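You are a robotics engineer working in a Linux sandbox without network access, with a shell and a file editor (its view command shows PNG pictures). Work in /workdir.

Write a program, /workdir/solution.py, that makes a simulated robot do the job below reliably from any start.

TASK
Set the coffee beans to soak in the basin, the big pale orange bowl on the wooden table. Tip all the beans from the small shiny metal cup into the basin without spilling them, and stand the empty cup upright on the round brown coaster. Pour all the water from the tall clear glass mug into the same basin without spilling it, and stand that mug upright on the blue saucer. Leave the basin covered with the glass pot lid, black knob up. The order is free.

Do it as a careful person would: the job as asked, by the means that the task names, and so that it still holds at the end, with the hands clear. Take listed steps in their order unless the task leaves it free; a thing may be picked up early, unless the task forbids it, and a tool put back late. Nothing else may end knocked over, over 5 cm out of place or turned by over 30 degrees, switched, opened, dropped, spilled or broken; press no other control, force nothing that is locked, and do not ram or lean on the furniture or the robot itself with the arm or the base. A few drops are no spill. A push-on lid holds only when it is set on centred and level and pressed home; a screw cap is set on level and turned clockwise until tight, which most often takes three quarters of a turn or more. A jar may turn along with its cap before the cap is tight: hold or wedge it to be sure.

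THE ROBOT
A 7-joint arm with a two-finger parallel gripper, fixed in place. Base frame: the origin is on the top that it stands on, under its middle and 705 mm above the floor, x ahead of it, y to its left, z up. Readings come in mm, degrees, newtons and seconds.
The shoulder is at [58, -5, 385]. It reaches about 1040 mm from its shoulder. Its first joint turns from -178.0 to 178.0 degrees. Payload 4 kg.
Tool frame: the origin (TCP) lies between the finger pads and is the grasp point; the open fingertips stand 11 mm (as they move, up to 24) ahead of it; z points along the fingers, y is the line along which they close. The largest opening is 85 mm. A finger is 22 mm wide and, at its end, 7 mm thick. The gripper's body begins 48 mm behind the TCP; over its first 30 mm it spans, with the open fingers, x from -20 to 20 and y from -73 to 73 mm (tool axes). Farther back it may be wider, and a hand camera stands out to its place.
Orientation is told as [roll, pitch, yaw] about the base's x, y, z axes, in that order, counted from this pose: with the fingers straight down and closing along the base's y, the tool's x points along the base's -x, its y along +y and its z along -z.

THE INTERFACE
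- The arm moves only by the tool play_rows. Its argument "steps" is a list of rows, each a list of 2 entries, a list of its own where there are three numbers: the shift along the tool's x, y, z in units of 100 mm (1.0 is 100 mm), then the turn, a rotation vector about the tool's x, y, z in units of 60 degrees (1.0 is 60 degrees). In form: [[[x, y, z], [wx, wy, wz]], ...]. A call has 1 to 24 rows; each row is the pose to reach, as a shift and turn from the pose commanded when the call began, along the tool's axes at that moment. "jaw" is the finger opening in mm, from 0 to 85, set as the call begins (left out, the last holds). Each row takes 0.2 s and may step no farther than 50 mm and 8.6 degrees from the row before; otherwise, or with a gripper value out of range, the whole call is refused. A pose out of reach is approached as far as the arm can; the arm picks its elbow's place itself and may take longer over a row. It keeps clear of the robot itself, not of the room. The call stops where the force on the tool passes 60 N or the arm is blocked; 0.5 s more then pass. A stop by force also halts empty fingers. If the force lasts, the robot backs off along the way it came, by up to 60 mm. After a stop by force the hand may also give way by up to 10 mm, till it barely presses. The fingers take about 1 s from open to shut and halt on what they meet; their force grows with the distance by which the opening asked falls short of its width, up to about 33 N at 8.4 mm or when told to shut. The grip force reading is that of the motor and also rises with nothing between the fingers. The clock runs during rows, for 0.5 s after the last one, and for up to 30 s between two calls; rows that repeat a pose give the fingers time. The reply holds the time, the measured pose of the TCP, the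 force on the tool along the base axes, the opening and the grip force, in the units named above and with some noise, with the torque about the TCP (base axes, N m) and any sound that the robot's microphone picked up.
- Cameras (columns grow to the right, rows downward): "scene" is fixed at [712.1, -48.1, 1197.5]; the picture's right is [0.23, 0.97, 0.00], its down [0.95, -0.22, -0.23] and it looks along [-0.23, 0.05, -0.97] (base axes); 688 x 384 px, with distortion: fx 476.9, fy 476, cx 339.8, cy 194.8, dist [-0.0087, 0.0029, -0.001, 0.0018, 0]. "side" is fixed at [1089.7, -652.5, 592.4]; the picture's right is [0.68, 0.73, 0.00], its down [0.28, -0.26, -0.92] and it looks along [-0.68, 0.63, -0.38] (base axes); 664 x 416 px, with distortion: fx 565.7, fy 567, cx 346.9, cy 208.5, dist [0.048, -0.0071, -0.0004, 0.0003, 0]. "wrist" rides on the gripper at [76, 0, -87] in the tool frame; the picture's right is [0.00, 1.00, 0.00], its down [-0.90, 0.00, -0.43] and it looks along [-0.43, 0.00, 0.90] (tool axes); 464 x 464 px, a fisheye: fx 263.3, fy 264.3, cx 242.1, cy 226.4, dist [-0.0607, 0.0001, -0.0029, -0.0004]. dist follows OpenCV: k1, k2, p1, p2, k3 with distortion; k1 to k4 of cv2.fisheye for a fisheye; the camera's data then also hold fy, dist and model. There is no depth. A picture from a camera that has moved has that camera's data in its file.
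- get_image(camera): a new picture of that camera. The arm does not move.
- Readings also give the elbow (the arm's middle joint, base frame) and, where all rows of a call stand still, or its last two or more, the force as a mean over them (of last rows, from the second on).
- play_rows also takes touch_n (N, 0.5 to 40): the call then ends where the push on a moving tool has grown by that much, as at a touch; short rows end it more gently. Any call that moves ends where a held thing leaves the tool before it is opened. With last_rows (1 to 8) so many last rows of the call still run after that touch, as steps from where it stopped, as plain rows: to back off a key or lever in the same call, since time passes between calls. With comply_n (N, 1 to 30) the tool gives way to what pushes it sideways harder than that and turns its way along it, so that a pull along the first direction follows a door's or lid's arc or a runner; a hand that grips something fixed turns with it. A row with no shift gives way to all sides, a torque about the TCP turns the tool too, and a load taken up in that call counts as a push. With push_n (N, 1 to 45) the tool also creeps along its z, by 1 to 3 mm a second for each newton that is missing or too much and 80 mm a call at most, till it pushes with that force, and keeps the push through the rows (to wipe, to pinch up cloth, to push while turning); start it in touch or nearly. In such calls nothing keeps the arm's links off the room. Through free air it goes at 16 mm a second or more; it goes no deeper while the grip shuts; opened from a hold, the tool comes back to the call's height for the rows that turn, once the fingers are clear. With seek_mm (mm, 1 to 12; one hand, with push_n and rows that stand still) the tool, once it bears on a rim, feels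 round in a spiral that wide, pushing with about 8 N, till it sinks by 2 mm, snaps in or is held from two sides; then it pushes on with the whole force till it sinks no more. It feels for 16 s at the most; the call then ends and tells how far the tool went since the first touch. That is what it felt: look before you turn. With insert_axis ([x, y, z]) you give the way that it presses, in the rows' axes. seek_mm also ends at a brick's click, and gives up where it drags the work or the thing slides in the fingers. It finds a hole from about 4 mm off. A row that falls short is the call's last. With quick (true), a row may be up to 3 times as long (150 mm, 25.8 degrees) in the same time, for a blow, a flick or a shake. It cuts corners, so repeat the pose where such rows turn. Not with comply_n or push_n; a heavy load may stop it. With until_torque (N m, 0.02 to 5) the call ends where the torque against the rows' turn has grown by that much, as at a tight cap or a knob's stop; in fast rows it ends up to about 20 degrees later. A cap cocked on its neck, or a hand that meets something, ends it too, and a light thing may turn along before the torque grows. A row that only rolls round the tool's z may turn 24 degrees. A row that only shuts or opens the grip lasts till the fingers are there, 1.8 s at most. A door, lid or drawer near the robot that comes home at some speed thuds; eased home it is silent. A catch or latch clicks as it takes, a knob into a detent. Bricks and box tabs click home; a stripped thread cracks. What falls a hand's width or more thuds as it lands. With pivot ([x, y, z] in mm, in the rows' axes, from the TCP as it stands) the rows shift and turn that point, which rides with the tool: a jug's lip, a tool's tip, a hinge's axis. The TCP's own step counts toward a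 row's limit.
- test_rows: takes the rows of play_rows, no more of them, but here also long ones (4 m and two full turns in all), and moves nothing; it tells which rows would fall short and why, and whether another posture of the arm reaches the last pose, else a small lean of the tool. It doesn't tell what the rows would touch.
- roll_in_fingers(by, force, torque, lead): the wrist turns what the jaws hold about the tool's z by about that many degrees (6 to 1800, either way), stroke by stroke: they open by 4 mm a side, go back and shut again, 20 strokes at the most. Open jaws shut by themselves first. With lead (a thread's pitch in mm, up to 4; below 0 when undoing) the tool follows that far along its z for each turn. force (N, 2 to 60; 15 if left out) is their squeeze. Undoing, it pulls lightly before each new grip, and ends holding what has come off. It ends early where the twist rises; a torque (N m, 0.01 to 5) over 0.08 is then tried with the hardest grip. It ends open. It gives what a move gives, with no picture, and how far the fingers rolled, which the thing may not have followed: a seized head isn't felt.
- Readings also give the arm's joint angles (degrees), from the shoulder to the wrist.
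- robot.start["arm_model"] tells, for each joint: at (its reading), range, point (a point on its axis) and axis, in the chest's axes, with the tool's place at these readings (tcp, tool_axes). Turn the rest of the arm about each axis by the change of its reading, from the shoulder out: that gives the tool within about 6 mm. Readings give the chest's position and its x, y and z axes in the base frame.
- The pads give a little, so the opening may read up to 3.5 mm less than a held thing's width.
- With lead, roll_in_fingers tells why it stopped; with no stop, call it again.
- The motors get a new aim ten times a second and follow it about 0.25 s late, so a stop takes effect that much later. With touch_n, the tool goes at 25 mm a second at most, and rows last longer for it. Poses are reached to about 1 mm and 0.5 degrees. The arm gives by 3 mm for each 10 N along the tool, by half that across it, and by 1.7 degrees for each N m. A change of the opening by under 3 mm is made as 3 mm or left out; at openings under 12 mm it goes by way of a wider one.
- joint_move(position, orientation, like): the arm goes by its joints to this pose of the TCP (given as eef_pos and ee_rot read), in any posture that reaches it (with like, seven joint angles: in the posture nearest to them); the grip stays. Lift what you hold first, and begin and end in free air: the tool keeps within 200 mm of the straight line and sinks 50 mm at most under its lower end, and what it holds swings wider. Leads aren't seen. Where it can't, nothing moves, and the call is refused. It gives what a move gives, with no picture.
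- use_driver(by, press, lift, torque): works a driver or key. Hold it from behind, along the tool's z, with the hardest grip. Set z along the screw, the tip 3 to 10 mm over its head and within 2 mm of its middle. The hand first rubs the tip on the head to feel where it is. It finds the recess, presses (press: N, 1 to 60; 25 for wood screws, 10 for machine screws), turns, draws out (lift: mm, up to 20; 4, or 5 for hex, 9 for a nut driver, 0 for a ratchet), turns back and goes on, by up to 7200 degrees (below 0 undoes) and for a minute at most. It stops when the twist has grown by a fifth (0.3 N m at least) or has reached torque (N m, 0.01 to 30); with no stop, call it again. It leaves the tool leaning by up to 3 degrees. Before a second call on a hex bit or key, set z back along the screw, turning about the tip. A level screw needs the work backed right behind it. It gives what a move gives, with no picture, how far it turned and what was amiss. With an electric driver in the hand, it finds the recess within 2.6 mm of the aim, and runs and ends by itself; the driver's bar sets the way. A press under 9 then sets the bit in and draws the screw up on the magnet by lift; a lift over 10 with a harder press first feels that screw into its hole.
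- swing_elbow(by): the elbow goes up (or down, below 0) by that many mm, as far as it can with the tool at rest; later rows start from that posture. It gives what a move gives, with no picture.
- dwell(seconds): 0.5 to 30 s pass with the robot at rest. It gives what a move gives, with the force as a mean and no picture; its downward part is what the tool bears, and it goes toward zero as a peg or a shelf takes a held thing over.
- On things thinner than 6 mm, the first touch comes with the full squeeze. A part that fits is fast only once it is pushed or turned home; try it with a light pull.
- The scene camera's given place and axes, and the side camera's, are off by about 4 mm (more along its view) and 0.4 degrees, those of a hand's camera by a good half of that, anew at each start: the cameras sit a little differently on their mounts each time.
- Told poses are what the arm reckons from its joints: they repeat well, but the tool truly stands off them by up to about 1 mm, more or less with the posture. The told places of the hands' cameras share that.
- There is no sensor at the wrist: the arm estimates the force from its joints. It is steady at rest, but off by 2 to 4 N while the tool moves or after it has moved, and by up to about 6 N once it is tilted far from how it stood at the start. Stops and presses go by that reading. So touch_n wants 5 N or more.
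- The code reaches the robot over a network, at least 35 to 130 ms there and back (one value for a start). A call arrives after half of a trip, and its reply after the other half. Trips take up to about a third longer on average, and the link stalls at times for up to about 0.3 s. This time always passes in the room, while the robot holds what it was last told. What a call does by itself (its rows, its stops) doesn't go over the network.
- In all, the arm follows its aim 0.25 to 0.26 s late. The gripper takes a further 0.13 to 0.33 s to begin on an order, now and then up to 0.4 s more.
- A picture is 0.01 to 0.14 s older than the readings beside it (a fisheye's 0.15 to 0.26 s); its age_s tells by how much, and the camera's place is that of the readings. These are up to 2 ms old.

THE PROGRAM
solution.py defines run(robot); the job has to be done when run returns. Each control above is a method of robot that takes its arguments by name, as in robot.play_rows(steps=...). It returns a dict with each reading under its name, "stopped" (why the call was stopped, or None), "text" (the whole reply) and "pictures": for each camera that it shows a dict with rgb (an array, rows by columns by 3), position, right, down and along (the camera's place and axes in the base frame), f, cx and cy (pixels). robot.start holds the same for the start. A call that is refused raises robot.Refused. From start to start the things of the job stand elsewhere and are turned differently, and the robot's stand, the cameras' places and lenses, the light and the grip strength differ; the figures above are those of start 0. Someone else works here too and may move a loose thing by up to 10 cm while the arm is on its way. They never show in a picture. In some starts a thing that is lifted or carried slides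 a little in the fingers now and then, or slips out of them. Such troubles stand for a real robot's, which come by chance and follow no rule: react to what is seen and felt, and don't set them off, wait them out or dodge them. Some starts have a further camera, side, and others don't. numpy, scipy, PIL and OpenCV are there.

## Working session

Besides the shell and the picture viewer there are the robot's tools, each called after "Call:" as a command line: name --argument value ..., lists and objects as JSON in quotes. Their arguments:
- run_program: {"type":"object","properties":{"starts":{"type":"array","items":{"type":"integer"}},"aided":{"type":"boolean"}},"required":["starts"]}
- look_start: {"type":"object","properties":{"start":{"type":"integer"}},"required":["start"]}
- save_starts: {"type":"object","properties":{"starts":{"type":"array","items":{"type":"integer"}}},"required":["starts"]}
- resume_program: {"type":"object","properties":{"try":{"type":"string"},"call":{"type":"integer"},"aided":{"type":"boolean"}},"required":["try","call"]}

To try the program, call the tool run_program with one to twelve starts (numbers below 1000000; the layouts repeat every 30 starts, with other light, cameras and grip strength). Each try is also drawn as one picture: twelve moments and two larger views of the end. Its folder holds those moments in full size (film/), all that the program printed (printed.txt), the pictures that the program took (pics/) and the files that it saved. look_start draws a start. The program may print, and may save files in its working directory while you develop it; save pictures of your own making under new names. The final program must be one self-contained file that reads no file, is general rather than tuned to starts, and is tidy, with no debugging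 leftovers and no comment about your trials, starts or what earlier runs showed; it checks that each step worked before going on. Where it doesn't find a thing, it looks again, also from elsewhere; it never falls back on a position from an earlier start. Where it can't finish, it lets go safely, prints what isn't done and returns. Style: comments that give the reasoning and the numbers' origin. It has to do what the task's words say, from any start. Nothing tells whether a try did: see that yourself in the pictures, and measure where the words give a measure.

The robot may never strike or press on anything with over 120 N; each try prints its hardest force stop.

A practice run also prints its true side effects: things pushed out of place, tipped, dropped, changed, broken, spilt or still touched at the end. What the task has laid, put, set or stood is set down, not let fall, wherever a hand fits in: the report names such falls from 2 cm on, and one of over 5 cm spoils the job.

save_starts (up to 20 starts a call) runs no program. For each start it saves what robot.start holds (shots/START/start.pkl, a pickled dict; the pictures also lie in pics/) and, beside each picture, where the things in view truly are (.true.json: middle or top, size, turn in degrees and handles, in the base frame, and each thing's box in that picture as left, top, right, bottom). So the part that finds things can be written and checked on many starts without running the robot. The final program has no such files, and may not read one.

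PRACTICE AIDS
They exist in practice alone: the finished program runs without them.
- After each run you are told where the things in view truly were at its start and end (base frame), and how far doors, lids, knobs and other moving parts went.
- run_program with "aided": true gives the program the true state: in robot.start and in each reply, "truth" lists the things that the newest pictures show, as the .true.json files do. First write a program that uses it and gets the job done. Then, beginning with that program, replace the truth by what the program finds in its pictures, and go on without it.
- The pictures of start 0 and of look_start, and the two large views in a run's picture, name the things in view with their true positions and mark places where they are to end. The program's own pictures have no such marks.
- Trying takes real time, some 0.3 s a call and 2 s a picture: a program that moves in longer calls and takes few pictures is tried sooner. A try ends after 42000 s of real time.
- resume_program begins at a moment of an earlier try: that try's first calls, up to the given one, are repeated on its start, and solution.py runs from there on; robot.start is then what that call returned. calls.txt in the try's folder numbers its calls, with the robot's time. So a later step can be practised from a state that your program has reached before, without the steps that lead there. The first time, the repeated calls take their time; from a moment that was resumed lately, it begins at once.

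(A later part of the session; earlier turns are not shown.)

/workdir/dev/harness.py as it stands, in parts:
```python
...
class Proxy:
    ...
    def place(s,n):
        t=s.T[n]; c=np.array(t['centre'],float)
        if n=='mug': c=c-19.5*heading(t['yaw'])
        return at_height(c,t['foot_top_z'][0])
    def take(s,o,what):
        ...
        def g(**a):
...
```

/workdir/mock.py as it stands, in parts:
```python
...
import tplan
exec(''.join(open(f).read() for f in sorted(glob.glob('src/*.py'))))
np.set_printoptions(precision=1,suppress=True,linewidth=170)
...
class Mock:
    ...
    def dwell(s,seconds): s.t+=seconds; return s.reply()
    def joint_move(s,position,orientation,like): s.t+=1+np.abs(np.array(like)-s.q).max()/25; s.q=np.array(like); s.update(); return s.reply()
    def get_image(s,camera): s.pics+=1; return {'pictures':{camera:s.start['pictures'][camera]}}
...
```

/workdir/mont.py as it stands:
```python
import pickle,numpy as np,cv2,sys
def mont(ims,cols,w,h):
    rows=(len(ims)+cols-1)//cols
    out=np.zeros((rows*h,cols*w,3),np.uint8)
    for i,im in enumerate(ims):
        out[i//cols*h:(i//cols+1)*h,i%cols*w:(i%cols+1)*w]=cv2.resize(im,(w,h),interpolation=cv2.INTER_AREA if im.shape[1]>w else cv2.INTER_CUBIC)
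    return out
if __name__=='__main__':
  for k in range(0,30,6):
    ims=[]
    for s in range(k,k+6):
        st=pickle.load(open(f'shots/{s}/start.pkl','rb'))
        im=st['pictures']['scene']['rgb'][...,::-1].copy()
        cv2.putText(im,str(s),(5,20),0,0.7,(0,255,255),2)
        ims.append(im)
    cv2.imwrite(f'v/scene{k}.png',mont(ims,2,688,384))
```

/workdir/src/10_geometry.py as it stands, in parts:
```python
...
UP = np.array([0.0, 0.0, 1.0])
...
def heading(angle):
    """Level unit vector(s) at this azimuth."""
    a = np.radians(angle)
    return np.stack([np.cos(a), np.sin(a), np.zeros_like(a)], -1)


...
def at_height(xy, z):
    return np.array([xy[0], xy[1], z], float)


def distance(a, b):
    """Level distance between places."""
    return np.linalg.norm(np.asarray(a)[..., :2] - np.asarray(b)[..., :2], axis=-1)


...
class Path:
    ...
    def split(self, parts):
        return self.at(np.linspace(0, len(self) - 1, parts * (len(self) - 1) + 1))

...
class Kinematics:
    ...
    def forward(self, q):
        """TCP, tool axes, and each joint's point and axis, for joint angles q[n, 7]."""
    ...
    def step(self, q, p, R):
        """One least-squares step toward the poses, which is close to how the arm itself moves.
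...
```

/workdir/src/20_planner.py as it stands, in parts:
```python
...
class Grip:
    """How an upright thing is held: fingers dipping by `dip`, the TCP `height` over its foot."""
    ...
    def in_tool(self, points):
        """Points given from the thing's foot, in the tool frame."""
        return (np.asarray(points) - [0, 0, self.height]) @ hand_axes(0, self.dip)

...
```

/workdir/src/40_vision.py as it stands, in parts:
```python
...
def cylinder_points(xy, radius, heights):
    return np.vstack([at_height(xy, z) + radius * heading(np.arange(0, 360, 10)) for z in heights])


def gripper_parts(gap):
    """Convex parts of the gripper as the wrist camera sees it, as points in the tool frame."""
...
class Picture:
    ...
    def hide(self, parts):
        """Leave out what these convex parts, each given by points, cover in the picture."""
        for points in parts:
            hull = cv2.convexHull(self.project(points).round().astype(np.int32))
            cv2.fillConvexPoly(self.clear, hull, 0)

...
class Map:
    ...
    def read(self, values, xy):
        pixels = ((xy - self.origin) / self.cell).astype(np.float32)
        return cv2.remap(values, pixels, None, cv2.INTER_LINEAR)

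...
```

```bash
cd /workdir; grep -n "^    \[\(8[4-9]\|9[0-5]\)\]" runs/010_start38/printed.txt | cut -c1-200; echo; grep "^    \[\(12[2-9]\|130\)\]" runs/010_start60/printed.txt | cut -c1-200; for s in 1 38 14 49 60 33; do echo "=== $s"; grep " rel " runs/010_start$s/printed.txt | sed 's/ F\[[^]]*\]//; s/stopped in.*/TOUCH/; s/play_ //' | awk '{$1=$1};1' | sed 's/\[[ 0-9.-]*\] gap/gap/' | cut -c1-90 | awk 'NR%2==0 || /TOUCH/' | head -30 | paste - - ; done
```

```text
79:    [84] 177.2 joint travel [ 522.6 -257.2  484.3] F[ 1.2 -0.8 -0.5] gap 85.1 0.0  
80:    [85] 179.6 joint <genexpr> [ 374.6 -184.4  124.7] F[ 1.5 -0.9 -0.1] gap 85.1 0.1  
82:    [87] 181.0 play_ grasp [ 368.7 -169.3  134.5] F[ 1.7 -0.9 -2.9] gap 85.1 0.1  
83:    [89] TRUTH lid moved during play_rows [354.0, -141.0, 28.0] -> [384.0, -224.0, 28.0] yaw -45.0 -46.0 tilt 0
84:    [89] 185.3 play_ grasp [ 350.6 -138.9   57.3] F[ 1.7 -0.5 -1.6] gap 85.1 0.1  
85:    [90] 188.7 play_ grasp [ 351.  -138.7   56.9] F[ 1.8  0.3 -2.4] gap 0.0 25.3  
87:    [91] 192.1 play_ recover [ 351.  -138.6   56.8] F[ 1.9  0.3 -2.4] gap 85.1 0.1  
88:    [92] 194.3 play_ recover [ 365.9 -164.7  120.6] F[-0.6  0.9 -3.4] gap 85.1 0.0  
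89:    [93] 196.5 play_ recover [ 366.  -165.1  260.5] F[ 0.5 -1.3 -2.9] gap 85.1 0.2  
92:    [95] 199.2 joint <genexpr> [ 376.5 -183.8  124.7] F[ 1.6  0.4 -0.7] gap 85.1 0.0  

    [122] 250.1 play_ grasp [358.5 138.3  57.6] F[-0.2 -3.8  6.3] gap 41.6 37.0  
    [123] 252.9 play_ recover [358.5 138.3  56.7] F[-0.7 -3.6  2.4] gap 85.2 0.0  
    [124] 255.1 play_ recover [373.  164.  120.6] F[-0.2 -3.3  1. ] gap 85.2 0.1  
    [125] 257.3 play_ recover [372.9 164.6 260.2] F[-0.7 -2.6  0.1] gap 85.2 0.0  
    [127] TRUTH lid moved during joint_move [359.0, 138.0, 28.0] -> [328.0, 137.0, 28.0] yaw -135.0 -136.0 tilt 0
    [127] 260.1 joint <genexpr> [384.2 184.  124.2] F[-0.1 -2.9  1. ] gap 85.2 0.1  
    [128] TRUTH lid moved during get_image [328.0, 137.0, 28.0] -> [284.0, 136.0, 28.0] yaw -136.0 -137.0 tilt 0
    [129] TRUTH lid moved during play_rows [284.0, 136.0, 28.0] -> [262.0, 136.0, 28.0] yaw -137.0 -137.0 tilt 0
    [129] 262.3 play_ recover [384.8 183.9 124.8] F[ 0.2 -2.9  1.2] gap 85.2 0.1  
    [130] 264.5 play_ recover [399.8 210.1 188.9] F[-2.7 -3.   1.6] gap 85.2 0.1  
=== 1
[19] 50.9 pour gap 60.3 25.0 rel [ 0.8 -0.1 -6.5] tilt 0 / 1	[24] 59.5 pour gap 60.3 24.9 rel [ 0.8 -0. -6.9] tilt 76 / 76
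[26] 68.3 pour gap 60.3 24.4 rel [ 1.3 0.2 -6.6] tilt 130 / 130	[29] 75.8 pour gap 60.3 24.8 rel [ 0.6 -0.5 -6.4] tilt 0 / 0
[35] 81.1 locate_past_load gap 60.3 24.4 rel [ 1.1 -0.2 -7.1] tilt 45 / 45	[38] 85.8 lower gap 60.3 24.6 rel [ 1.4 -0.7 -6.2] tilt 0 / 0
[39] 89.8 lower gap 60.3 24.4 rel [ 1.3 -0.2 -7. ] tilt 0 / 0 TOUCH	[40] 92.4 lower gap 85.1 0.0 rel [ 0.5 0.6 -7. ] tilt 0 / 0
[56] 126.0 lower gap 78.4 24.5 rel [-12.8 -7.5 -67.7] tilt 0 / 0 TOUCH	[66] 149.2 turn_mug gap 79.2 25.0 rel [ -8.1 -14.9 -67.8] tilt 0 / 0
[67] 151.2 lower gap 79.2 25.1 rel [ -8.8 -15.3 -67.6] tilt 0 / 1 TOUCH	[68] 153.4 lower gap 85.1 0.2 rel [ -7.8 -15.1 -67.8] tilt 0 / 0
[124] 286.1 pick_up gap 78.1 24.7 rel [ 8. -16.6 -17.8] tilt 1 / 2 TOUCH	[125] 288.1 recover gap 78.1 23.9 rel [ 8.2 -16.6 -17.7] tilt 1 / 2
[126] 291.0 recover gap 78.1 24.1 rel [ 8.6 -16.6 -18. ] tilt 7 / 8 TOUCH	[129] 296.7 pour gap 78.1 24.6 rel [ 8.8 -17.5 -17.7] tilt 5 / 6
[131] 300.1 recover gap 78.1 24.6 rel [ 7.9 -17.4 -17.3] tilt 5 / 6	[137] 306.3 pour gap 77.7 23.5 rel [ 11.7 -17.9 -17.1] tilt 39 / 50
[140] 317.2 pour gap 77.7 23.3 rel [ 11.5 -17.5 -16.5] tilt 109 / 120	[143] 324.5 pour gap 77.7 23.5 rel [ 10.8 -18. -16.6] tilt 10 / 0
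[149] 331.6 lower gap 77.7 23.9 rel [ 11.8 -17.7 -16.9] tilt 10 / 0	[150] 335.1 lower gap 77.7 24.2 rel [ 11.1 -17.6 -17.3] tilt 10 / 0 TOUCH
[151] 337.5 lower gap 85.1 0.0 rel [ 18. -18.7 -20.2] tilt 4 / 0	[169] 374.6 put_on_target gap 41.4 24.1 rel [ -1. -0.5 -28.3] tilt 0 / 0
[173] 379.4 lower gap 41.4 24.2 rel [ -0.3 0. -28.5] tilt 0 / 0 TOUCH	[174] 380.8 lower gap 41.4 24.3 rel [ -0.4 0.3 -28.5] tilt 0 / 0 TOUCH
[175] 383.5 lower gap 85.1 0.0 rel [ -0.5 0.4 -28.6] tilt 0 / 0	[193] 417.2 put_on_target gap 41.1 24.4 rel [ -1.7 -0.8 -21.8] tilt 0 / 0
[197] 422.7 lower gap 41.1 24.5 rel [ -1.5 -0.4 -22.5] tilt 0 / 0 TOUCH	
=== 38
[20] 41.9 pour gap 61.1 31.1 rel [-3.7 -0.5 -6.4] tilt 0 / 0	[25] 50.5 pour gap 61.1 30.9 rel [-3.3 -1.5 -6.2] tilt 76 / 77
[27] 59.3 pour gap 61.1 30.8 rel [-3.3 -1.6 -7.1] tilt 130 / 130	[30] 66.8 pour gap 61.1 30.9 rel [-2.9 -1. -7.2] tilt 0 / 0
[36] 73.8 locate_past_load gap 61.1 30.9 rel [-2.7 -0.2 -7.1] tilt 45 / 45	x=f" rel {rel} tilt {t['tilt']} / {np.degrees(np.arccos(A[2,2])):.0f}"
[40] 82.8 lower gap 61.1 31.2 rel [-3.9 -0.5 -7.4] tilt 0 / 0 TOUCH	[56] 121.2 pick_up gap 77.6 31.6 rel [ 3.4 -17.7 -17.2] tilt 0 / 0
[62] 129.6 pour gap 77.6 31.4 rel [ 2.6 -17.7 -18.2] tilt 49 / 50	[65] 140.5 pour gap 77.6 31.5 rel [ 2.1 -17.6 -18.1] tilt 119 / 120
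[68] 147.9 pour gap 77.6 31.0 rel [ 3.4 -17.9 -18.8] tilt 1 / 1	[74] 154.6 lower gap 77.6 31.4 rel [ 3.4 -17.4 -18.2] tilt 1 / 0
[75] 158.5 lower gap 77.6 31.0 rel [ 2.9 -17.3 -17.9] tilt 0 / 0 TOUCH	[76] 160.9 lower gap 85.1 0.0 rel [ 3.6 -16.4 -17.9] tilt 0 / 0
[110] 221.9 put_on_target gap 41.3 31.6 rel [ -3.1 -0.4 -28.9] tilt 0 / 0	[114] 226.9 lower gap 41.3 31.2 rel [ -2.5 -0.2 -28.7] tilt 0 / 0 TOUCH
[115] 228.2 lower gap 41.3 31.5 rel [ -2.7 0. -28.7] tilt 0 / 0 TOUCH	[116] 231.0 lower gap 85.1 0.1 rel [ -2.2 -0.5 -28.8] tilt 0 / 0
=== 14
[16] 39.6 pour gap 61.6 22.9 rel [-4.6 0.2 -6.4] tilt 0 / 0	[21] 48.4 pour gap 61.6 22.9 rel [-4.2 1. -8.2] tilt 77 / 77
[23] 57.2 pour gap 61.6 22.7 rel [-3.9 0.5 -7.5] tilt 130 / 130	[26] 65.0 pour gap 61.6 23.2 rel [-4.4 0.2 -6.2] tilt 1 / 0
[32] 72.6 locate_past_load gap 61.6 23.0 rel [-4.4 1.1 -7.1] tilt 45 / 45	[35] 77.9 lower gap 61.6 23.0 rel [-4. 0.3 -6.5] tilt 1 / 0
[36] 81.7 lower gap 61.6 22.7 rel [-4.5 -0.1 -7. ] tilt 0 / 0 TOUCH	[37] 84.3 lower gap 85.1 0.1 rel [-4.5 -0.1 -7. ] tilt 0 / 0
[52] 114.8 lower gap 79.2 22.6 rel [ 16.1 -5. -67.3] tilt 0 / 0 TOUCH	[63] 146.6 pick_up gap 77.2 22.6 rel [ 11.7 -15.3 -17. ] tilt 0 / 0
[69] 153.8 pour gap 77.2 22.6 rel [ 11.1 -15.1 -16.8] tilt 50 / 50	[72] 164.7 pour gap 77.2 22.8 rel [ 10.4 -14.7 -18.3] tilt 120 / 120
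[75] 172.3 pour gap 77.2 22.4 rel [ 12. -15.3 -16.3] tilt 0 / 0	[81] 180.2 lower gap 77.2 21.9 rel [ 11.8 -12.8 -17.2] tilt 1 / 0
[82] 184.3 lower gap 77.2 22.4 rel [ 11.4 -13.3 -17.3] tilt 0 / 0 TOUCH	[83] 186.7 lower gap 85.1 0.0 rel [ 11.5 -13.3 -17.3] tilt 0 / 0
[115] 250.8 put_on_target gap 41.2 23.0 rel [ -1.3 0.1 -29. ] tilt 0 / 0	[119] 255.8 lower gap 41.2 23.5 rel [ -1.5 -0. -29.3] tilt 0 / 0 TOUCH
[120] 257.2 lower gap 41.2 23.0 rel [ -1.6 0.2 -29.3] tilt 0 / 0 TOUCH	[121] 260.0 lower gap 85.1 0.2 rel [ -1. 0.1 -29.4] tilt 0 / 0
=== 49
[17] 41.1 pour gap 61.6 21.1 rel [-0.4 0.4 -6.8] tilt 0 / 0	[22] 49.5 pour gap 61.6 20.5 rel [ 0.1 -0. -7. ] tilt 77 / 77
[24] 58.2 pour gap 61.6 20.7 rel [ 0.1 0.2 -7.5] tilt 130 / 130	[27] 65.7 pour gap 61.6 20.9 rel [-0.5 0.1 -6.5] tilt 0 / 0
[33] 72.4 locate_past_load gap 61.6 20.4 rel [-0. -0.2 -7.1] tilt 45 / 45	[36] 77.2 lower gap 61.6 20.8 rel [-0.3 0.3 -7.5] tilt 0 / 0
[37] 81.2 lower gap 61.2 20.0 rel [-0.2 0.1 -5.9] tilt 0 / 0 TOUCH	[38] 83.7 lower gap 85.2 0.0 rel [-0.2 -0. -6.9] tilt 0 / 0
[64] 142.9 pour gap 76.8 20.4 rel [ 19.2 0. -17. ] tilt 1 / 1	[69] 150.8 pour gap 76.8 20.6 rel [ 19.5 -0.3 -17.2] tilt 73 / 73
[71] 159.5 pour gap 76.8 21.0 rel [ 19.4 0.2 -17.5] tilt 120 / 120	[74] 166.8 pour gap 76.8 20.9 rel [ 20.1 0.3 -17.2] tilt 1 / 0
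[80] 172.5 lower gap 76.8 20.6 rel [ 19.6 0.1 -16.7] tilt 1 / 0	[81] 176.7 lower gap 76.4 20.6 rel [ 19. -0. -17.5] tilt 0 / 1 TOUCH
[82] 178.8 lower gap 85.2 0.1 rel [ 19.3 -0. -17.3] tilt 0 / 0	
=== 60
[27] 61.9 pour gap 60.4 36.4 rel [-0.7 -0.7 -6.5] tilt 0 / 0	[32] 70.6 pour gap 60.4 36.0 rel [-0.7 0.5 -7.1] tilt 77 / 77
[34] 79.4 pour gap 60.0 35.4 rel [-0.5 1.2 -5.1] tilt 128 / 130	[37] 87.1 pour gap 60.0 34.9 rel [ 0.3 -0.3 -3.7] tilt 4 / 0
[43] 94.8 locate_past_load gap 59.2 32.2 rel [-2.2 -0.6 2.5] tilt 39 / 45	[46] 99.8 lower gap 59.2 32.8 rel [-2.1 -1. 3. ] tilt 6 / 0
[47] 104.6 lower gap 59.2 32.0 rel [-2.2 -0.9 2.5] tilt 5 / 0 TOUCH	[48] 107.2 lower gap 85.2 0.1 rel [-0.8 -0.6 0.5] tilt 0 / 0
[64] 141.3 pour gap 77.6 37.0 rel [ 18.8 -10.1 -16.9] tilt 0 / 0	[69] 151.1 pour gap 77.6 36.5 rel [ 18.9 -8.4 -17.1] tilt 85 / 85
[71] 158.6 dwell pour gap 77.6 36.3 rel [ 18.1 -9. -17. ] tilt 120 / 120	[76] 167.1 put_on_target gap 77.6 35.7 rel [ 18.8 -9.2 -16.4] tilt 0 / 0
[80] 173.4 lower gap 77.6 35.9 rel [ 18.4 -9.2 -17. ] tilt 0 / 0 TOUCH	
=== 33
[19] 44.3 pour gap 61.6 20.0 rel [-2.9 0.4 -7.1] tilt 0 / 0	[24] 53.0 pour gap 61.6 20.1 rel [-2.9 0.2 -6.7] tilt 76 / 77
[26] 61.8 pour gap 61.6 19.6 rel [-3. 0. -7.2] tilt 130 / 130	[29] 69.4 pour gap 61.6 19.9 rel [-2.3 -0.1 -6.9] tilt 0 / 1
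[35] 75.5 locate_past_load gap 61.6 19.7 rel [-2.6 -0.3 -7.1] tilt 45 / 45	[38] 80.5 lower gap 61.6 19.2 rel [-3.4 -0.6 -7. ] tilt 0 / 0
[39] 84.3 lower gap 61.6 19.9 rel [-3.3 0.3 -7.1] tilt 0 / 0 TOUCH	[40] 86.9 lower gap 85.1 0.1 rel [-2.2 0.5 -7.2] tilt 0 / 0
[57] 125.5 pour gap 76.0 19.7 rel [10.4 14.2 -0.3] tilt 0 / 0	[62] 136.1 pour gap 76.0 20.0 rel [11.3 14.8 -1.4] tilt 85 / 85
[64] 143.6 dwell pour gap 76.0 19.8 rel [10.6 14.9 -1.3] tilt 120 / 120	[69] 154.1 put_on_target gap 76.0 19.8 rel [11.4 15.6 -0.4] tilt 0 / 0
[72] 156.3 lower gap 76.0 19.9 rel [10.8 15. -0.7] tilt 0 / nan	[73] 160.4 lower gap 76.0 19.8 rel [11.2 14.9 -0.7] tilt 0 / 0 TOUCH
[74] 162.8 lower gap 85.1 0.0 rel [11.8 15.6 -0.7] tilt 0 / 0	[92] 198.8 put_on_target gap 41.4 19.7 rel [ -1.9 0.2 -28.7] tilt 0 / 0
[96] 203.8 lower gap 41.4 19.6 rel [ -1.3 -0.3 -28.7] tilt 0 / 0 TOUCH	[97] 205.2 lower gap 41.4 19.9 rel [ -1.3 -0.1 -28.7] tilt 0 / 0 TOUCH
[98] 207.9 lower gap 85.1 0.0 rel [ -1.6 -1. -28.9] tilt 0 / 0	
```

```bash
cd /workdir; awk '/\[11[5-9]\]/{f=1} f' runs/010_start1/printed.txt | head -62 | cut -c1-260; grep "^    \[\(2[5-9]\|3[0-9]\|4[0-9]\)\]" runs/010_start60/printed.txt | cut -c1-170
```

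```text
    [115] 264.5 joint hover [ 509.3 -809.1  315.5] F[ 0.8 -0.8  0.5] gap 85.1 0.0  
  locate mug inspect score 0.89 ok True err [-1.6  0.9] lateral 1.0
  handle -154.0 err 0
  GRASP [(7.7, 'mug', 18, 92, -70.0, -84), (8.0, 'mug', 18, 76, -70.0, -84)]
    [117] 270.0 joint travel [ 584.6 -866.7  397.1] F[ 0.1 -1.6 -0.1] gap 85.1 0.1  
    [118] 274.1 joint travel [ 497.9 -779.3  215.2] F[-0.4 -1.2  0.3] gap 85.1 0.0  
  locate mug grasp score 0.89 ok True err [-1.9  0.5] lateral 1.8
  handle -152.0 err 2
    [120] 277.0 play_ grasp [ 490.7 -711.4  117.7] F[ 0.9 -0.9  1.4] gap 85.1 0.1  
    [122] 281.3 play_ grasp [ 497.8 -792.5   92.8] F[-0.4 -0.5  1. ] gap 85.1 0.1  
    [123] 283.9 play_ grasp [ 498.8 -792.2   93.3] F[1.2 0.7 3.2] gap 78.1 24.9  
  camera error -0.66
    [124] 286.1 play_ pick_up [ 493.9 -785.8   93.8] F[-0.8 -0.5 -3.9] gap 78.1 24.7 rel [  8.  -16.6 -17.8] tilt 1 / 2 stopped in row 6: the arm was blocked; the commanded pose is now the m 
Looking again: a move fell short (stopped in row 6: the arm was blocked; the commanded pose is now the measured one).
    [125] 288.1 play_ recover [ 493.9 -785.5   93.7] F[-0.2 -1.1 -1.3] gap 78.1 23.9 rel [  8.2 -16.6 -17.7] tilt 1 / 2  
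    [126] 291.0 play_ recover [ 484.8 -770.8  168. ] F[ 0.2 -1.6 -5.7] gap 78.1 24.1 rel [  8.6 -16.6 -18. ] tilt 7 / 8 stopped in row 9: the arm was blocked; the commanded pose is now the m 
  stock {'saucer': 9, 'lid': 14, 'cup': 2, 'basin': 5, 'coaster': 0, 'mug': 28} missing set() unsure set()
    [129] 296.7 play_ pour [ 457.1 -196.9  226.8] F[-0.7 -1.1 -4.9] gap 78.1 24.6 rel [  8.8 -17.5 -17.7] tilt 5 / 6  
Looking again: a move fell short (out of reach).
    [130] 298.7 play_ recover [ 457.2 -197.1  226.7] F[-0.9 -1.  -5. ] gap 78.1 24.8 rel [  8.6 -17.6 -17.6] tilt 5 / 6  
    [131] 300.1 play_ recover [ 458.  -196.8  260.4] F[-0.7 -0.7 -5.7] gap 78.1 24.6 rel [  7.9 -17.4 -17.3] tilt 5 / 6  
  stock {'saucer': 9, 'lid': 14, 'cup': 2, 'basin': 5, 'coaster': 0, 'mug': 596} missing set() unsure set()
    [134] 302.0 play_ pour [ 453.1 -191.8  211.9] F[-0.6 -1.1 -3.9] gap 78.1 23.9 rel [  8.9 -17.5 -17.7] tilt 5 / 6  
  locate basin locate_past_load score 0.40 ok True err [-11.5 -81.2] lateral 11.6
  OVERRIDE basin
    [137] 306.3 play_ pour [ 456.9 -158.6  157. ] F[ 0.1  0.5 -5. ] gap 77.7 23.5 rel [ 11.7 -17.9 -17.1] tilt 39 / 50  
    [139] 311.8 play_ pour [ 456.7 -165.9  141.8] F[-0.6 -0.4 -5.1] gap 77.7 23.5 rel [ 12.4 -17.7 -17. ] tilt 74 / 85  
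    [140] 317.2 play_ pour [ 457.5 -196.   161.8] F[-1.5 -0.2 -3.3] gap 77.7 23.3 rel [ 11.5 -17.5 -16.5] tilt 109 / 120  
    [141] 319.2 dwell pour [ 457.3 -196.2  161.7] F[-1.7 -0.2 -3.8] gap 77.7 23.8 rel [ 11.6 -17.3 -16.6] tilt 109 / 120  
    [143] 324.5 play_ pour [ 457.1 -187.3  194.6] F[-1.1 -0.4 -2.9] gap 77.7 23.5 rel [ 10.8 -18.  -16.6] tilt 10 / 0  
    [146] 329.4 play_ put_on_target [ 207.2 -692.3  211.9] F[-1.  -2.3 -3.7] gap 77.7 23.4 rel [ 11.6 -17.2 -16.9] tilt 10 / 0  
  locate saucer locate_past_load score 0.00 ok False err [-136.6 -143.4] lateral 136.8
  OVERRIDE saucer
    [149] 331.6 play_ lower [ 208.7 -681.3  125.9] F[ 0.7 -1.3 -2.7] gap 77.7 23.9 rel [ 11.8 -17.7 -16.9] tilt 10 / 0  
    [150] 335.1 play_ lower [ 209.5 -682.9  102.3] F[ 0.4 -0.2 -2.2] gap 77.7 24.2 rel [ 11.1 -17.6 -17.3] tilt 10 / 0 stopped in row 15: the force on the tool changed by as much as was ask 
    [151] 337.5 play_ lower [ 209.6 -682.9  102.2] F[ 0.3 -0.2  0.5] gap 85.1 0.0 rel [ 18.  -18.7 -20.2] tilt 4 / 0  
    [152] 340.5 play_ put_on_target [ 209.9 -601.6  127.5] F[ 0.8 -2.2  0.9] gap 85.1 0.1  
    [154] 342.9 play_ put_on_target [ 209.9 -670.8  225.6] F[-0.5  0.4 -0.4] gap 85.1 0.2  
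  locate mug on_target score 0.91 ok True err [-3.4  4.3] lateral 3.4
  locate saucer on_target score 0.90 ok True err [-2.1 -1.3] lateral 2.1
  stock {'saucer': 2, 'lid': 14, 'cup': 2, 'basin': 1, 'coaster': 0, 'mug': 5} missing set() unsure set()
  GRASP [(0.5, 'lid', 65, 57, None, 90), (0.5, 'lid', 65, 57, None, 90)]
    [157] 346.4 joint <genexpr> [ 220.1 -695.   740.5] F[-0.3 -1.2  0.2] gap 85.1 0.0  
    [158] 351.9 joint travel [ 311.5 -648.7  841.8] F[-1.7 -3.1 -0.6] gap 85.1 0.1  
    [159] 357.5 joint travel [ 209.  -514.1  493.1] F[ 0.1 -0.7  1.1] gap 85.1 0.0  
    [160] 360.1 joint <genexpr> [ 149.6 -365.6  124.4] F[-1.8  0.   0.6] gap 85.1 0.1  
  locate lid grasp score 0.87 ok True err [1.7 1.2] lateral 1.7
    [162] 361.5 play_ grasp [ 151.3 -335.2  134.7] F[-2.6 -0.5  0.7] gap 85.1 0.0  
    [164] 365.8 play_ grasp [ 152.  -298.5   56.1] F[-0.8 -0.1  0.8] gap 85.1 0.0  
    [165] 368.8 play_ grasp [ 152.2 -298.6   56.2] F[-0.3 -0.1  1.6] gap 41.4 24.4  
  camera error -0.66
    [166] 370.7 play_ pick_up [ 151.9 -298.4   86.6] F[-1.1  1.  -3.5] gap 41.4 25.0 rel [ -0.6  -0.1 -28.6] tilt 0 / 0  
    [169] 374.6 play_ put_on_target [ 457.6 -252.1  176.3] F[-1.9  0.3 -4.1] gap 41.4 24.1 rel [ -1.   -0.5 -28.3] tilt 0 / 0  
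  locate basin locate_past_load score 0.74 ok True err [1.9 4.5] lateral 1.9
    [172] 376.1 play_ lower [ 458.5 -249.   166.7] F[-0.6  0.6 -4.1] gap 41.4 24.6 rel [ -0.9  -0.5 -28.7] tilt 0 / 0  
    [173] 379.4 play_ lower [ 459.  -248.6  142.5] F[-1.4  0.  -1.4] gap 41.4 24.2 rel [ -0.3   0.  -28.5] tilt 0 / 0 stopped in row 14: the force on the tool changed by as much as was ask 
    [174] 380.8 play_ lower [ 459.3 -248.5  142.5] F[-1.1  0.6 -2.2] gap 41.4 24.3 rel [ -0.4   0.3 -28.5] tilt 0 / 0 stopped in row 4: the force on the tool changed by as much as was aske 
    [175] 383.5 play_ lower [ 459.4 -248.5  142.6] F[-1.2  0.6 -0.2] gap 85.1 0.0 rel [ -0.5   0.4 -28.6] tilt 0 / 0  
    [176] 385.7 play_ put_on_target [ 459.1 -285.   220.2] F[ 0.3 -0.2 -1.4] gap 85.1 0.1  
    [178] 387.0 play_ put_on_target [ 459.1 -300.2  209.4] F[-1.   1.  -0.1] gap 85.1 0.0  
  locate lid on_target score 0.91 ok True err [0.4 3.3] lateral 0.4
  locate basin on_target score 0.67 ok True err [ 1.4 -3.4] lateral 1.4
    [27] 61.9 play_ pour [545.   40.8 164.5] F[ 1.3 -1.   3.3] gap 60.4 36.4 rel [-0.7 -0.7 -6.5] tilt 0 / 0  
    [30] 66.0 play_ pour [554.1  48.9 148.9] F[1.6 1.1 1.1] gap 60.4 36.2 rel [-0.8  0.4 -7.2] tilt 50 / 50  
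    [32] 70.6 play_ pour [554.9  40.9 141.8] F[1.1 2.5 0.8] gap 60.4 36.0 rel [-0.7  0.5 -7.1] tilt 77 / 77  
    [33] 75.0 play_ pour [553.1  26.6 140. ] F[-0.4  4.5 -1.1] gap 60.0 35.5 rel [ 0.5  0.7 -4.5] tilt 102 / 104  
    [34] 79.4 play_ pour [554.2   8.8 161.9] F[ 0.6  7.8 -0.9] gap 60.0 35.4 rel [-0.5  1.2 -5.1] tilt 128 / 130  
    [35] 81.5 dwell pour [554.2   8.8 161.8] F[ 0.5  8.  -0.9] gap 60.0 35.3 rel [ 0.   0.9 -4.5] tilt 128 / 130  
    [37] 87.1 play_ pour [554.1  38.4 144.7] F[ 1.6 -1.   3.4] gap 60.0 34.9 rel [ 0.3 -0.3 -3.7] tilt 4 / 0  
    [40] 91.6 play_ put_on_target [631.6 381.4 162.2] F[0.3 5.8 0.9] gap 59.2 32.3 rel [-2.1 -0.4  2.8] tilt 6 / 0  
    [43] 94.8 play_ locate_past_load [573.4 283.1 192.7] F[0.  2.7 0.1] gap 59.2 32.2 rel [-2.2 -0.6  2.5] tilt 39 / 45  
    [45] 97.8 play_ locate_past_load [631.4 382.  161.3] F[0.3 5.5 0.5] gap 59.2 32.6 rel [-2.2 -1.   2.7] tilt 6 / 1  
    [46] 99.8 play_ lower [632.3 379.9  78. ] F[ 0.5  5.9 -0.6] gap 59.2 32.8 rel [-2.1 -1.   3. ] tilt 6 / 0  
    [47] 104.6 play_ lower [632.4 378.9  40.5] F[1.5 6.  1.5] gap 59.2 32.0 rel [-2.2 -0.9  2.5] tilt 5 / 0 stopped in row 21: the force on the tool changed by as much as
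    [48] 107.2 play_ lower [632.4 378.9  40.5] F[1.7 6.1 1.1] gap 85.2 0.1 rel [-0.8 -0.6  0.5] tilt 0 / 0  
    [49] 109.5 play_ put_on_target [565.2 340.   76.8] F[2.  7.7 1.2] gap 85.2 0.0  
```

```bash
cd /workdir; cat > data.py <<'E'
import sys,glob,time,pickle,json,os
exec(''.join(open(f).read() for f in sorted(glob.glob('src/*.py'))))
from mont import mont
np.set_printoptions(precision=1,suppress=True,linewidth=170)
def load_run(d):
    L=json.load(open(d+'/log.json')); fs=sorted(f for f in glob.glob(d+'/pics/*.png') if not f.split('/')[-1].startswith('000'))
    out=[]; k=0
    for e in L:
        while k<len(fs):
            j=json.load(open(fs[k][:-4]+'.json')); k+=1
            if fs[k-1].endswith(e['cam']+'.png') and np.allclose(j['position'],e['pos'],atol=.11): e['file']=fs[k-1]; e['lens']=j; e['run']=d.split('/')[-1]; e['p']=np.array(e['p']); e['R']=np.array(e['R']); out.append(e); break
    return out
def load(pat='*'): return [e for d in sorted(glob.glob('runs/'+pat)) if os.path.exists(d+'/log.json') for e in load_run(d)]
def true(e,n):
    t=e['truth'][n]; c=np.array(t['centre'],float)
    if n=='mug': c=c-19.5*heading(t['yaw'])
    return at_height(c,t['foot_top_z'][0])
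def grip(e): return Grip(*e['held']) if e['held'] else None
def raw(e): d=dict(e['lens']); d['rgb']=cv2.imread(e['file'])[...,::-1]; return d
def picture(e,err=True,hide_cup=True):
    d=raw(e)
    if e['cam']=='scene': return Picture(d)
    pic=Picture(d,-e['err']*e['R'][:,1]*err); parts=gripper_parts(e['gap']); g=grip(e)
    if g and g.name=='cup' and hide_cup: parts.append(g.in_tool(cylinder_points((0,0),35,(0,72))))
    pic.hide(e['p']+part@e['R'].T for part in parts); return pic
def tag(e): return e['run'][1:3]+'/'+e['run'].split('start')[1]+':'+str(e['n'])
def show(es,cols=4,fn=None,size=348):
    ims=[]
    for e in es:
        im=fn(e) if fn else cv2.imread(e['file']); im=np.ascontiguousarray(im)
        im=cv2.resize(im,(size,int(size*im.shape[0]/im.shape[1])),interpolation=cv2.INTER_AREA if im.shape[1]>size else cv2.INTER_CUBIC)
        cv2.putText(im,tag(e),(3,14),0,.5,(0,255,255),1); ims.append(im)
    cv2.imwrite('v/t.png',mont(ims,cols,ims[0].shape[1],ims[0].shape[0]))
E
cat > t.py <<'E'
from data import *
D=load(); print(len(D))
from collections import Counter
print(Counter((e['cam'],e['who'][1],e['who'][2],(e['held'] or [''])[0]) for e in D))
for e in D:
    if e['run']=='010_start1' and e['n'] in (119,121,127): print(e['n'],np.array(e['q']))
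es=[e for e in D if e['who'][1]=='locate_past_load' and e['held'][0]=='mug']
es+=[e for e in D if e['who'][1]=='locate_past_load' and e['held'][0]=='cup' and not e['emptied']][:4]
show(es)
E
python3 t.py
```

```text
309
Counter({('scene', 'survey', 'errand', ''): 49, ('wrist', 'grasp', '_gg', ''): 44, ('wrist', 'check_still_there', 'grasp', ''): 42, ('wrist', 'check_grip', 'pour', 'cup'): 18, ('wrist', 'check_grip', 'pour', 'mug'): 18, ('wrist', 'put_on_target', 'errand', ''): 17, ('wrist', 'on_target', 'errand', ''): 17, ('wrist', 'inspect', 'survey', ''): 16, ('wrist', 'locate_past_load', 'put_on_target', 'cup'): 12, ('wrist', 'grasp', '_gg', 'cup'): 6, ('wrist', 'check_grip', 'pick_up', 'cup'): 6, ('wrist', 'locate_past_load', 'pour', 'cup'): 6, ('wrist', 'pour', 'errand', 'cup'): 6, ('wrist', 'check_grip', 'put_on_target', 'cup'): 6, ('wrist', 'locate_past_load', 'pour', 'mug'): 6, ('wrist', 'pour', 'errand', 'mug'): 6, ('wrist', 'check_grip', 'put_on_target', 'mug'): 6, ('wrist', 'locate_past_load', 'put_on_target', 'mug'): 6, ('wrist', 'check_grip', 'pick_up', 'lid'): 5, ('wrist', 'check_grip', 'put_on_target', 'lid'): 5, ('wrist', 'locate_past_load', 'put_on_target', 'lid'): 5, ('wrist', 'check_grip', 'pick_up', 'mug'): 5, ('scene', 'survey', 'errand', 'mug'): 2})
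119 [ -61.8   74.3  -35.1   34.8 -105.5  -47.8  118.2]
121 [-55.6  79.  -18.   70.1 -42.9 -57.1  36. ]
127 [-58.6  74.4 -18.5  59.2 -60.1 -42.1  60.3]
```

View /workdir/v/t.png

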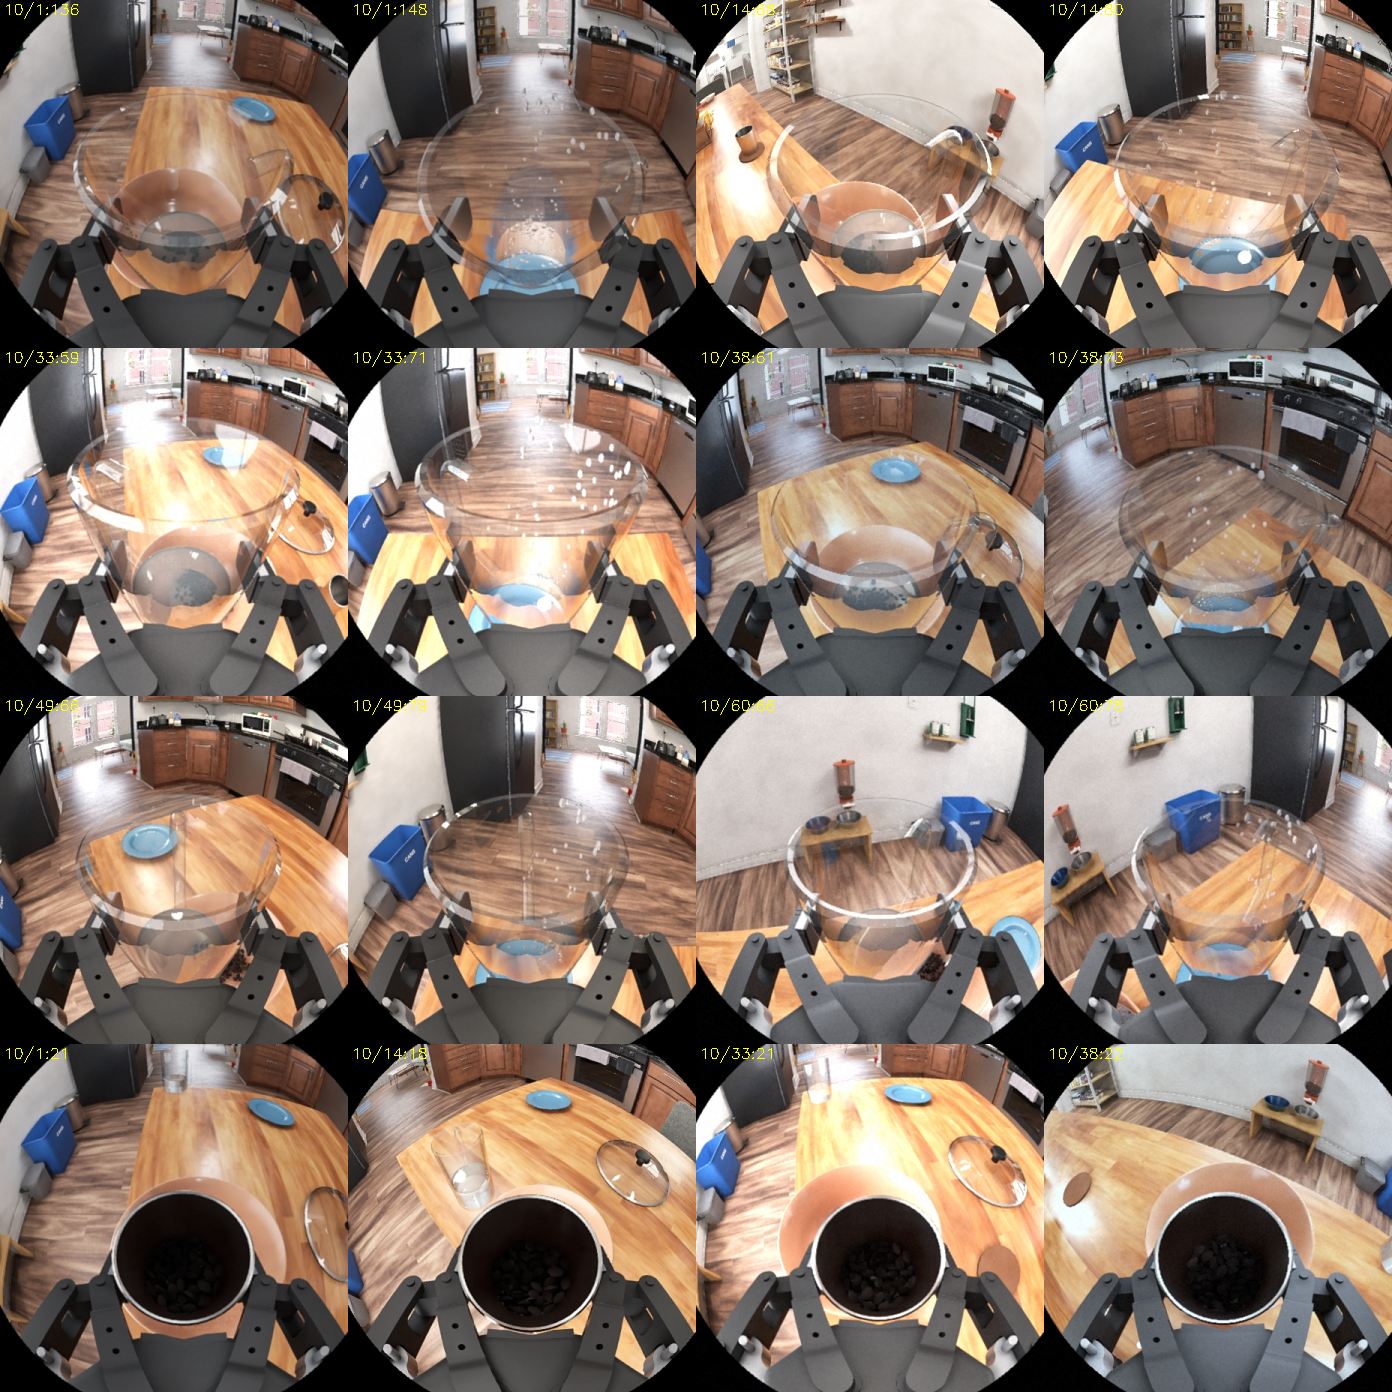

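```bash
cd /workdir; cat > t.py <<'E'
from data import *
D=load()
def torque(kin,q,load):
    tcp,R,J,A=(a[0] for a in kin.forward(np.array(q)[None])); z=R[:,2]
    pts=[(2.33,(J[1]+J[3])/2),(.93,J[3]+.24*(J[5]-J[3])),(.678,J[3]+.86*(J[5]-J[3])),(.678,J[5]+45*z),(.5,J[5]+130*z),(1.2,J[5]+220*z),(load,tcp)]
    return sum(m*9.81*np.cross((p-J[1])/1000,-UP)@A[1] for m,p in pts)
for run in sorted({e['run'] for e in D}):
    s=int(run.split('start')[1]); kin=Kinematics(pickle.load(open(f'shots/{s}/start.pkl','rb')))
    for e in D:
        if e['run']==run and e['who'][1] in('check_still_there',) and 'cup' in e['emptied'] and 'mug' not in e['emptied']:
            q=np.array(e['q'])[None]; R=e['R'][None]
            for d in np.linspace(0,85,10):
                for _ in range(3): q=kin.step(q,(e['p']+d*e['R'][:,2])[None],R)[0]
            q0=q.copy(); p0=kin.forward(q)[0]
            for _ in range(4): q=kin.step(q,p0+30*UP,R)[0]
            qq=q.copy(); qq[0,1]=q0[0,1]
            print(tag(e),q0[0],'torque',round(torque(kin,q0[0],.62),1),'r',distance(p0[0],(60,0)).round(),'lift dq',(q-q0)[0],'frozen shoulder ->',(kin.forward(qq)[0]-p0)[0])
    print('  max empty',max(round(torque(kin,e['q'],0),1) for e in D if e['run']==run))
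E
python3 t.py
```

```text
10/1:52 [-42.8  79.3  39.1  41.3 -12.9  22.1 -35.8] torque 36.4 r 904.0 lift dq [-0.  -2.8 -0.6  0.6  0.3  1.8  1.4] frozen shoulder -> [ -8.5   7.9 -12.1]
10/1:63 [-59.5  72.9   2.7  49.3   4.5   8.   -8.4] torque 36.8 r 905.0 lift dq [-0.2 -2.8 -0.4  0.5  0.1  2.3  0.3] frozen shoulder -> [ -5.7   9.8 -13.4]
10/1:74 [-57.6  87.6 -17.6  48.9 -44.5 -44.1  45.5] torque 36.5 r 904.0 lift dq [-0.4 -3.6 -0.4  3.  -1.2 -0.1  1.3] frozen shoulder -> [ -9.8  15.7 -26.7]
10/1:85 [-58.2  87.8 -18.3  49.2 -42.3 -44.2  44.3] torque 36.5 r 905.0 lift dq [-0.4 -3.6 -0.4  3.  -1.3 -0.1  1.3] frozen shoulder -> [ -9.6  15.8 -26.8]
10/1:97 [-57.2  87.3 -14.9  49.2 -44.  -42.7  43. ] torque 36.5 r 906.0 lift dq [-0.4 -3.7 -0.4  3.  -1.2 -0.   1.3] frozen shoulder -> [-10.   15.7 -27.2]
10/1:109 [-57.5  87.2 -15.3  49.4 -43.8 -42.5  43. ] torque 36.5 r 906.0 lift dq [-0.4 -3.7 -0.4  3.  -1.2 -0.   1.3] frozen shoulder -> [ -9.9  15.8 -27.1]
10/1:121 [-56.8  88.3 -17.   47.2 -46.6 -44.7  46.3] torque 36.6 r 906.0 lift dq [-0.4 -3.7 -0.4  3.1 -1.1 -0.2  1.2] frozen shoulder -> [-10.1  15.7 -27.2]
  max empty 32.1
10/14:48 [-54.5  64.7 -32.2  85.7 -76.3 -63.5  49.3] torque 29.5 r 690.0 lift dq [-0.6 -3.1 -1.2  0.4 -2.5 -0.4  3. ] frozen shoulder -> [-7.2 10.3 -7. ]
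10/14:60 [-83.8  86.6 -12.6  50.3 116.9 -73.1 -46.9] torque 31.1 r 687.0 lift dq [-0.3 -3.7 -0.2  3.  -0.1  0.1 -0.9] frozen shoulder -> [-1.9 18.  -7.5]
  max empty 27.6
10/33:51 [-62.5  87.5  23.9  54.3  44.9 -55.8 -46.5] torque 35.4 r 868.0 lift dq [ 0.5 -3.7  0.4  3.1  1.3 -0.3 -1.1] frozen shoulder -> [ -9.1  17.2 -24.8]
  max empty 30.3
10/38:53 [  22.6   86.9   30.4   54.7   67.2   43.4 -132.8] torque 32.2 r 799.0 lift dq [ 0.5 -3.6  0.1  2.8  0.3 -0.6  1.1] frozen shoulder -> [-16.3  -6.9 -11.9]
  max empty 29.1
10/49:48 [-71.8  76.6  23.6 104.2  52.1 -89.6 -14.9] torque 26.5 r 617.0 lift dq [ 0.5 -4.1  1.   2.5  1.4  0.5 -1.4] frozen shoulder -> [ -6.5  19.2 -13. ]
10/49:58 [-76.   77.   22.9  95.3  64.7 -88.5 -17.7] torque 27.4 r 617.0 lift dq [ 0.4 -3.9  0.8  2.4  1.3  0.1 -1.5] frozen shoulder -> [ -4.8  18.7 -10.7]
  max empty 26.6
10/60:58 [ -13.3   73.9    5.8  104.4 -139.   -69.7    5.5] torque 19.4 r 296.0 lift dq [ 0.  -4.2  0.1  2.5  0.  -1.4  1.2] frozen shoulder -> [-19.4   4.6  16.5]
  max empty 30.7
```

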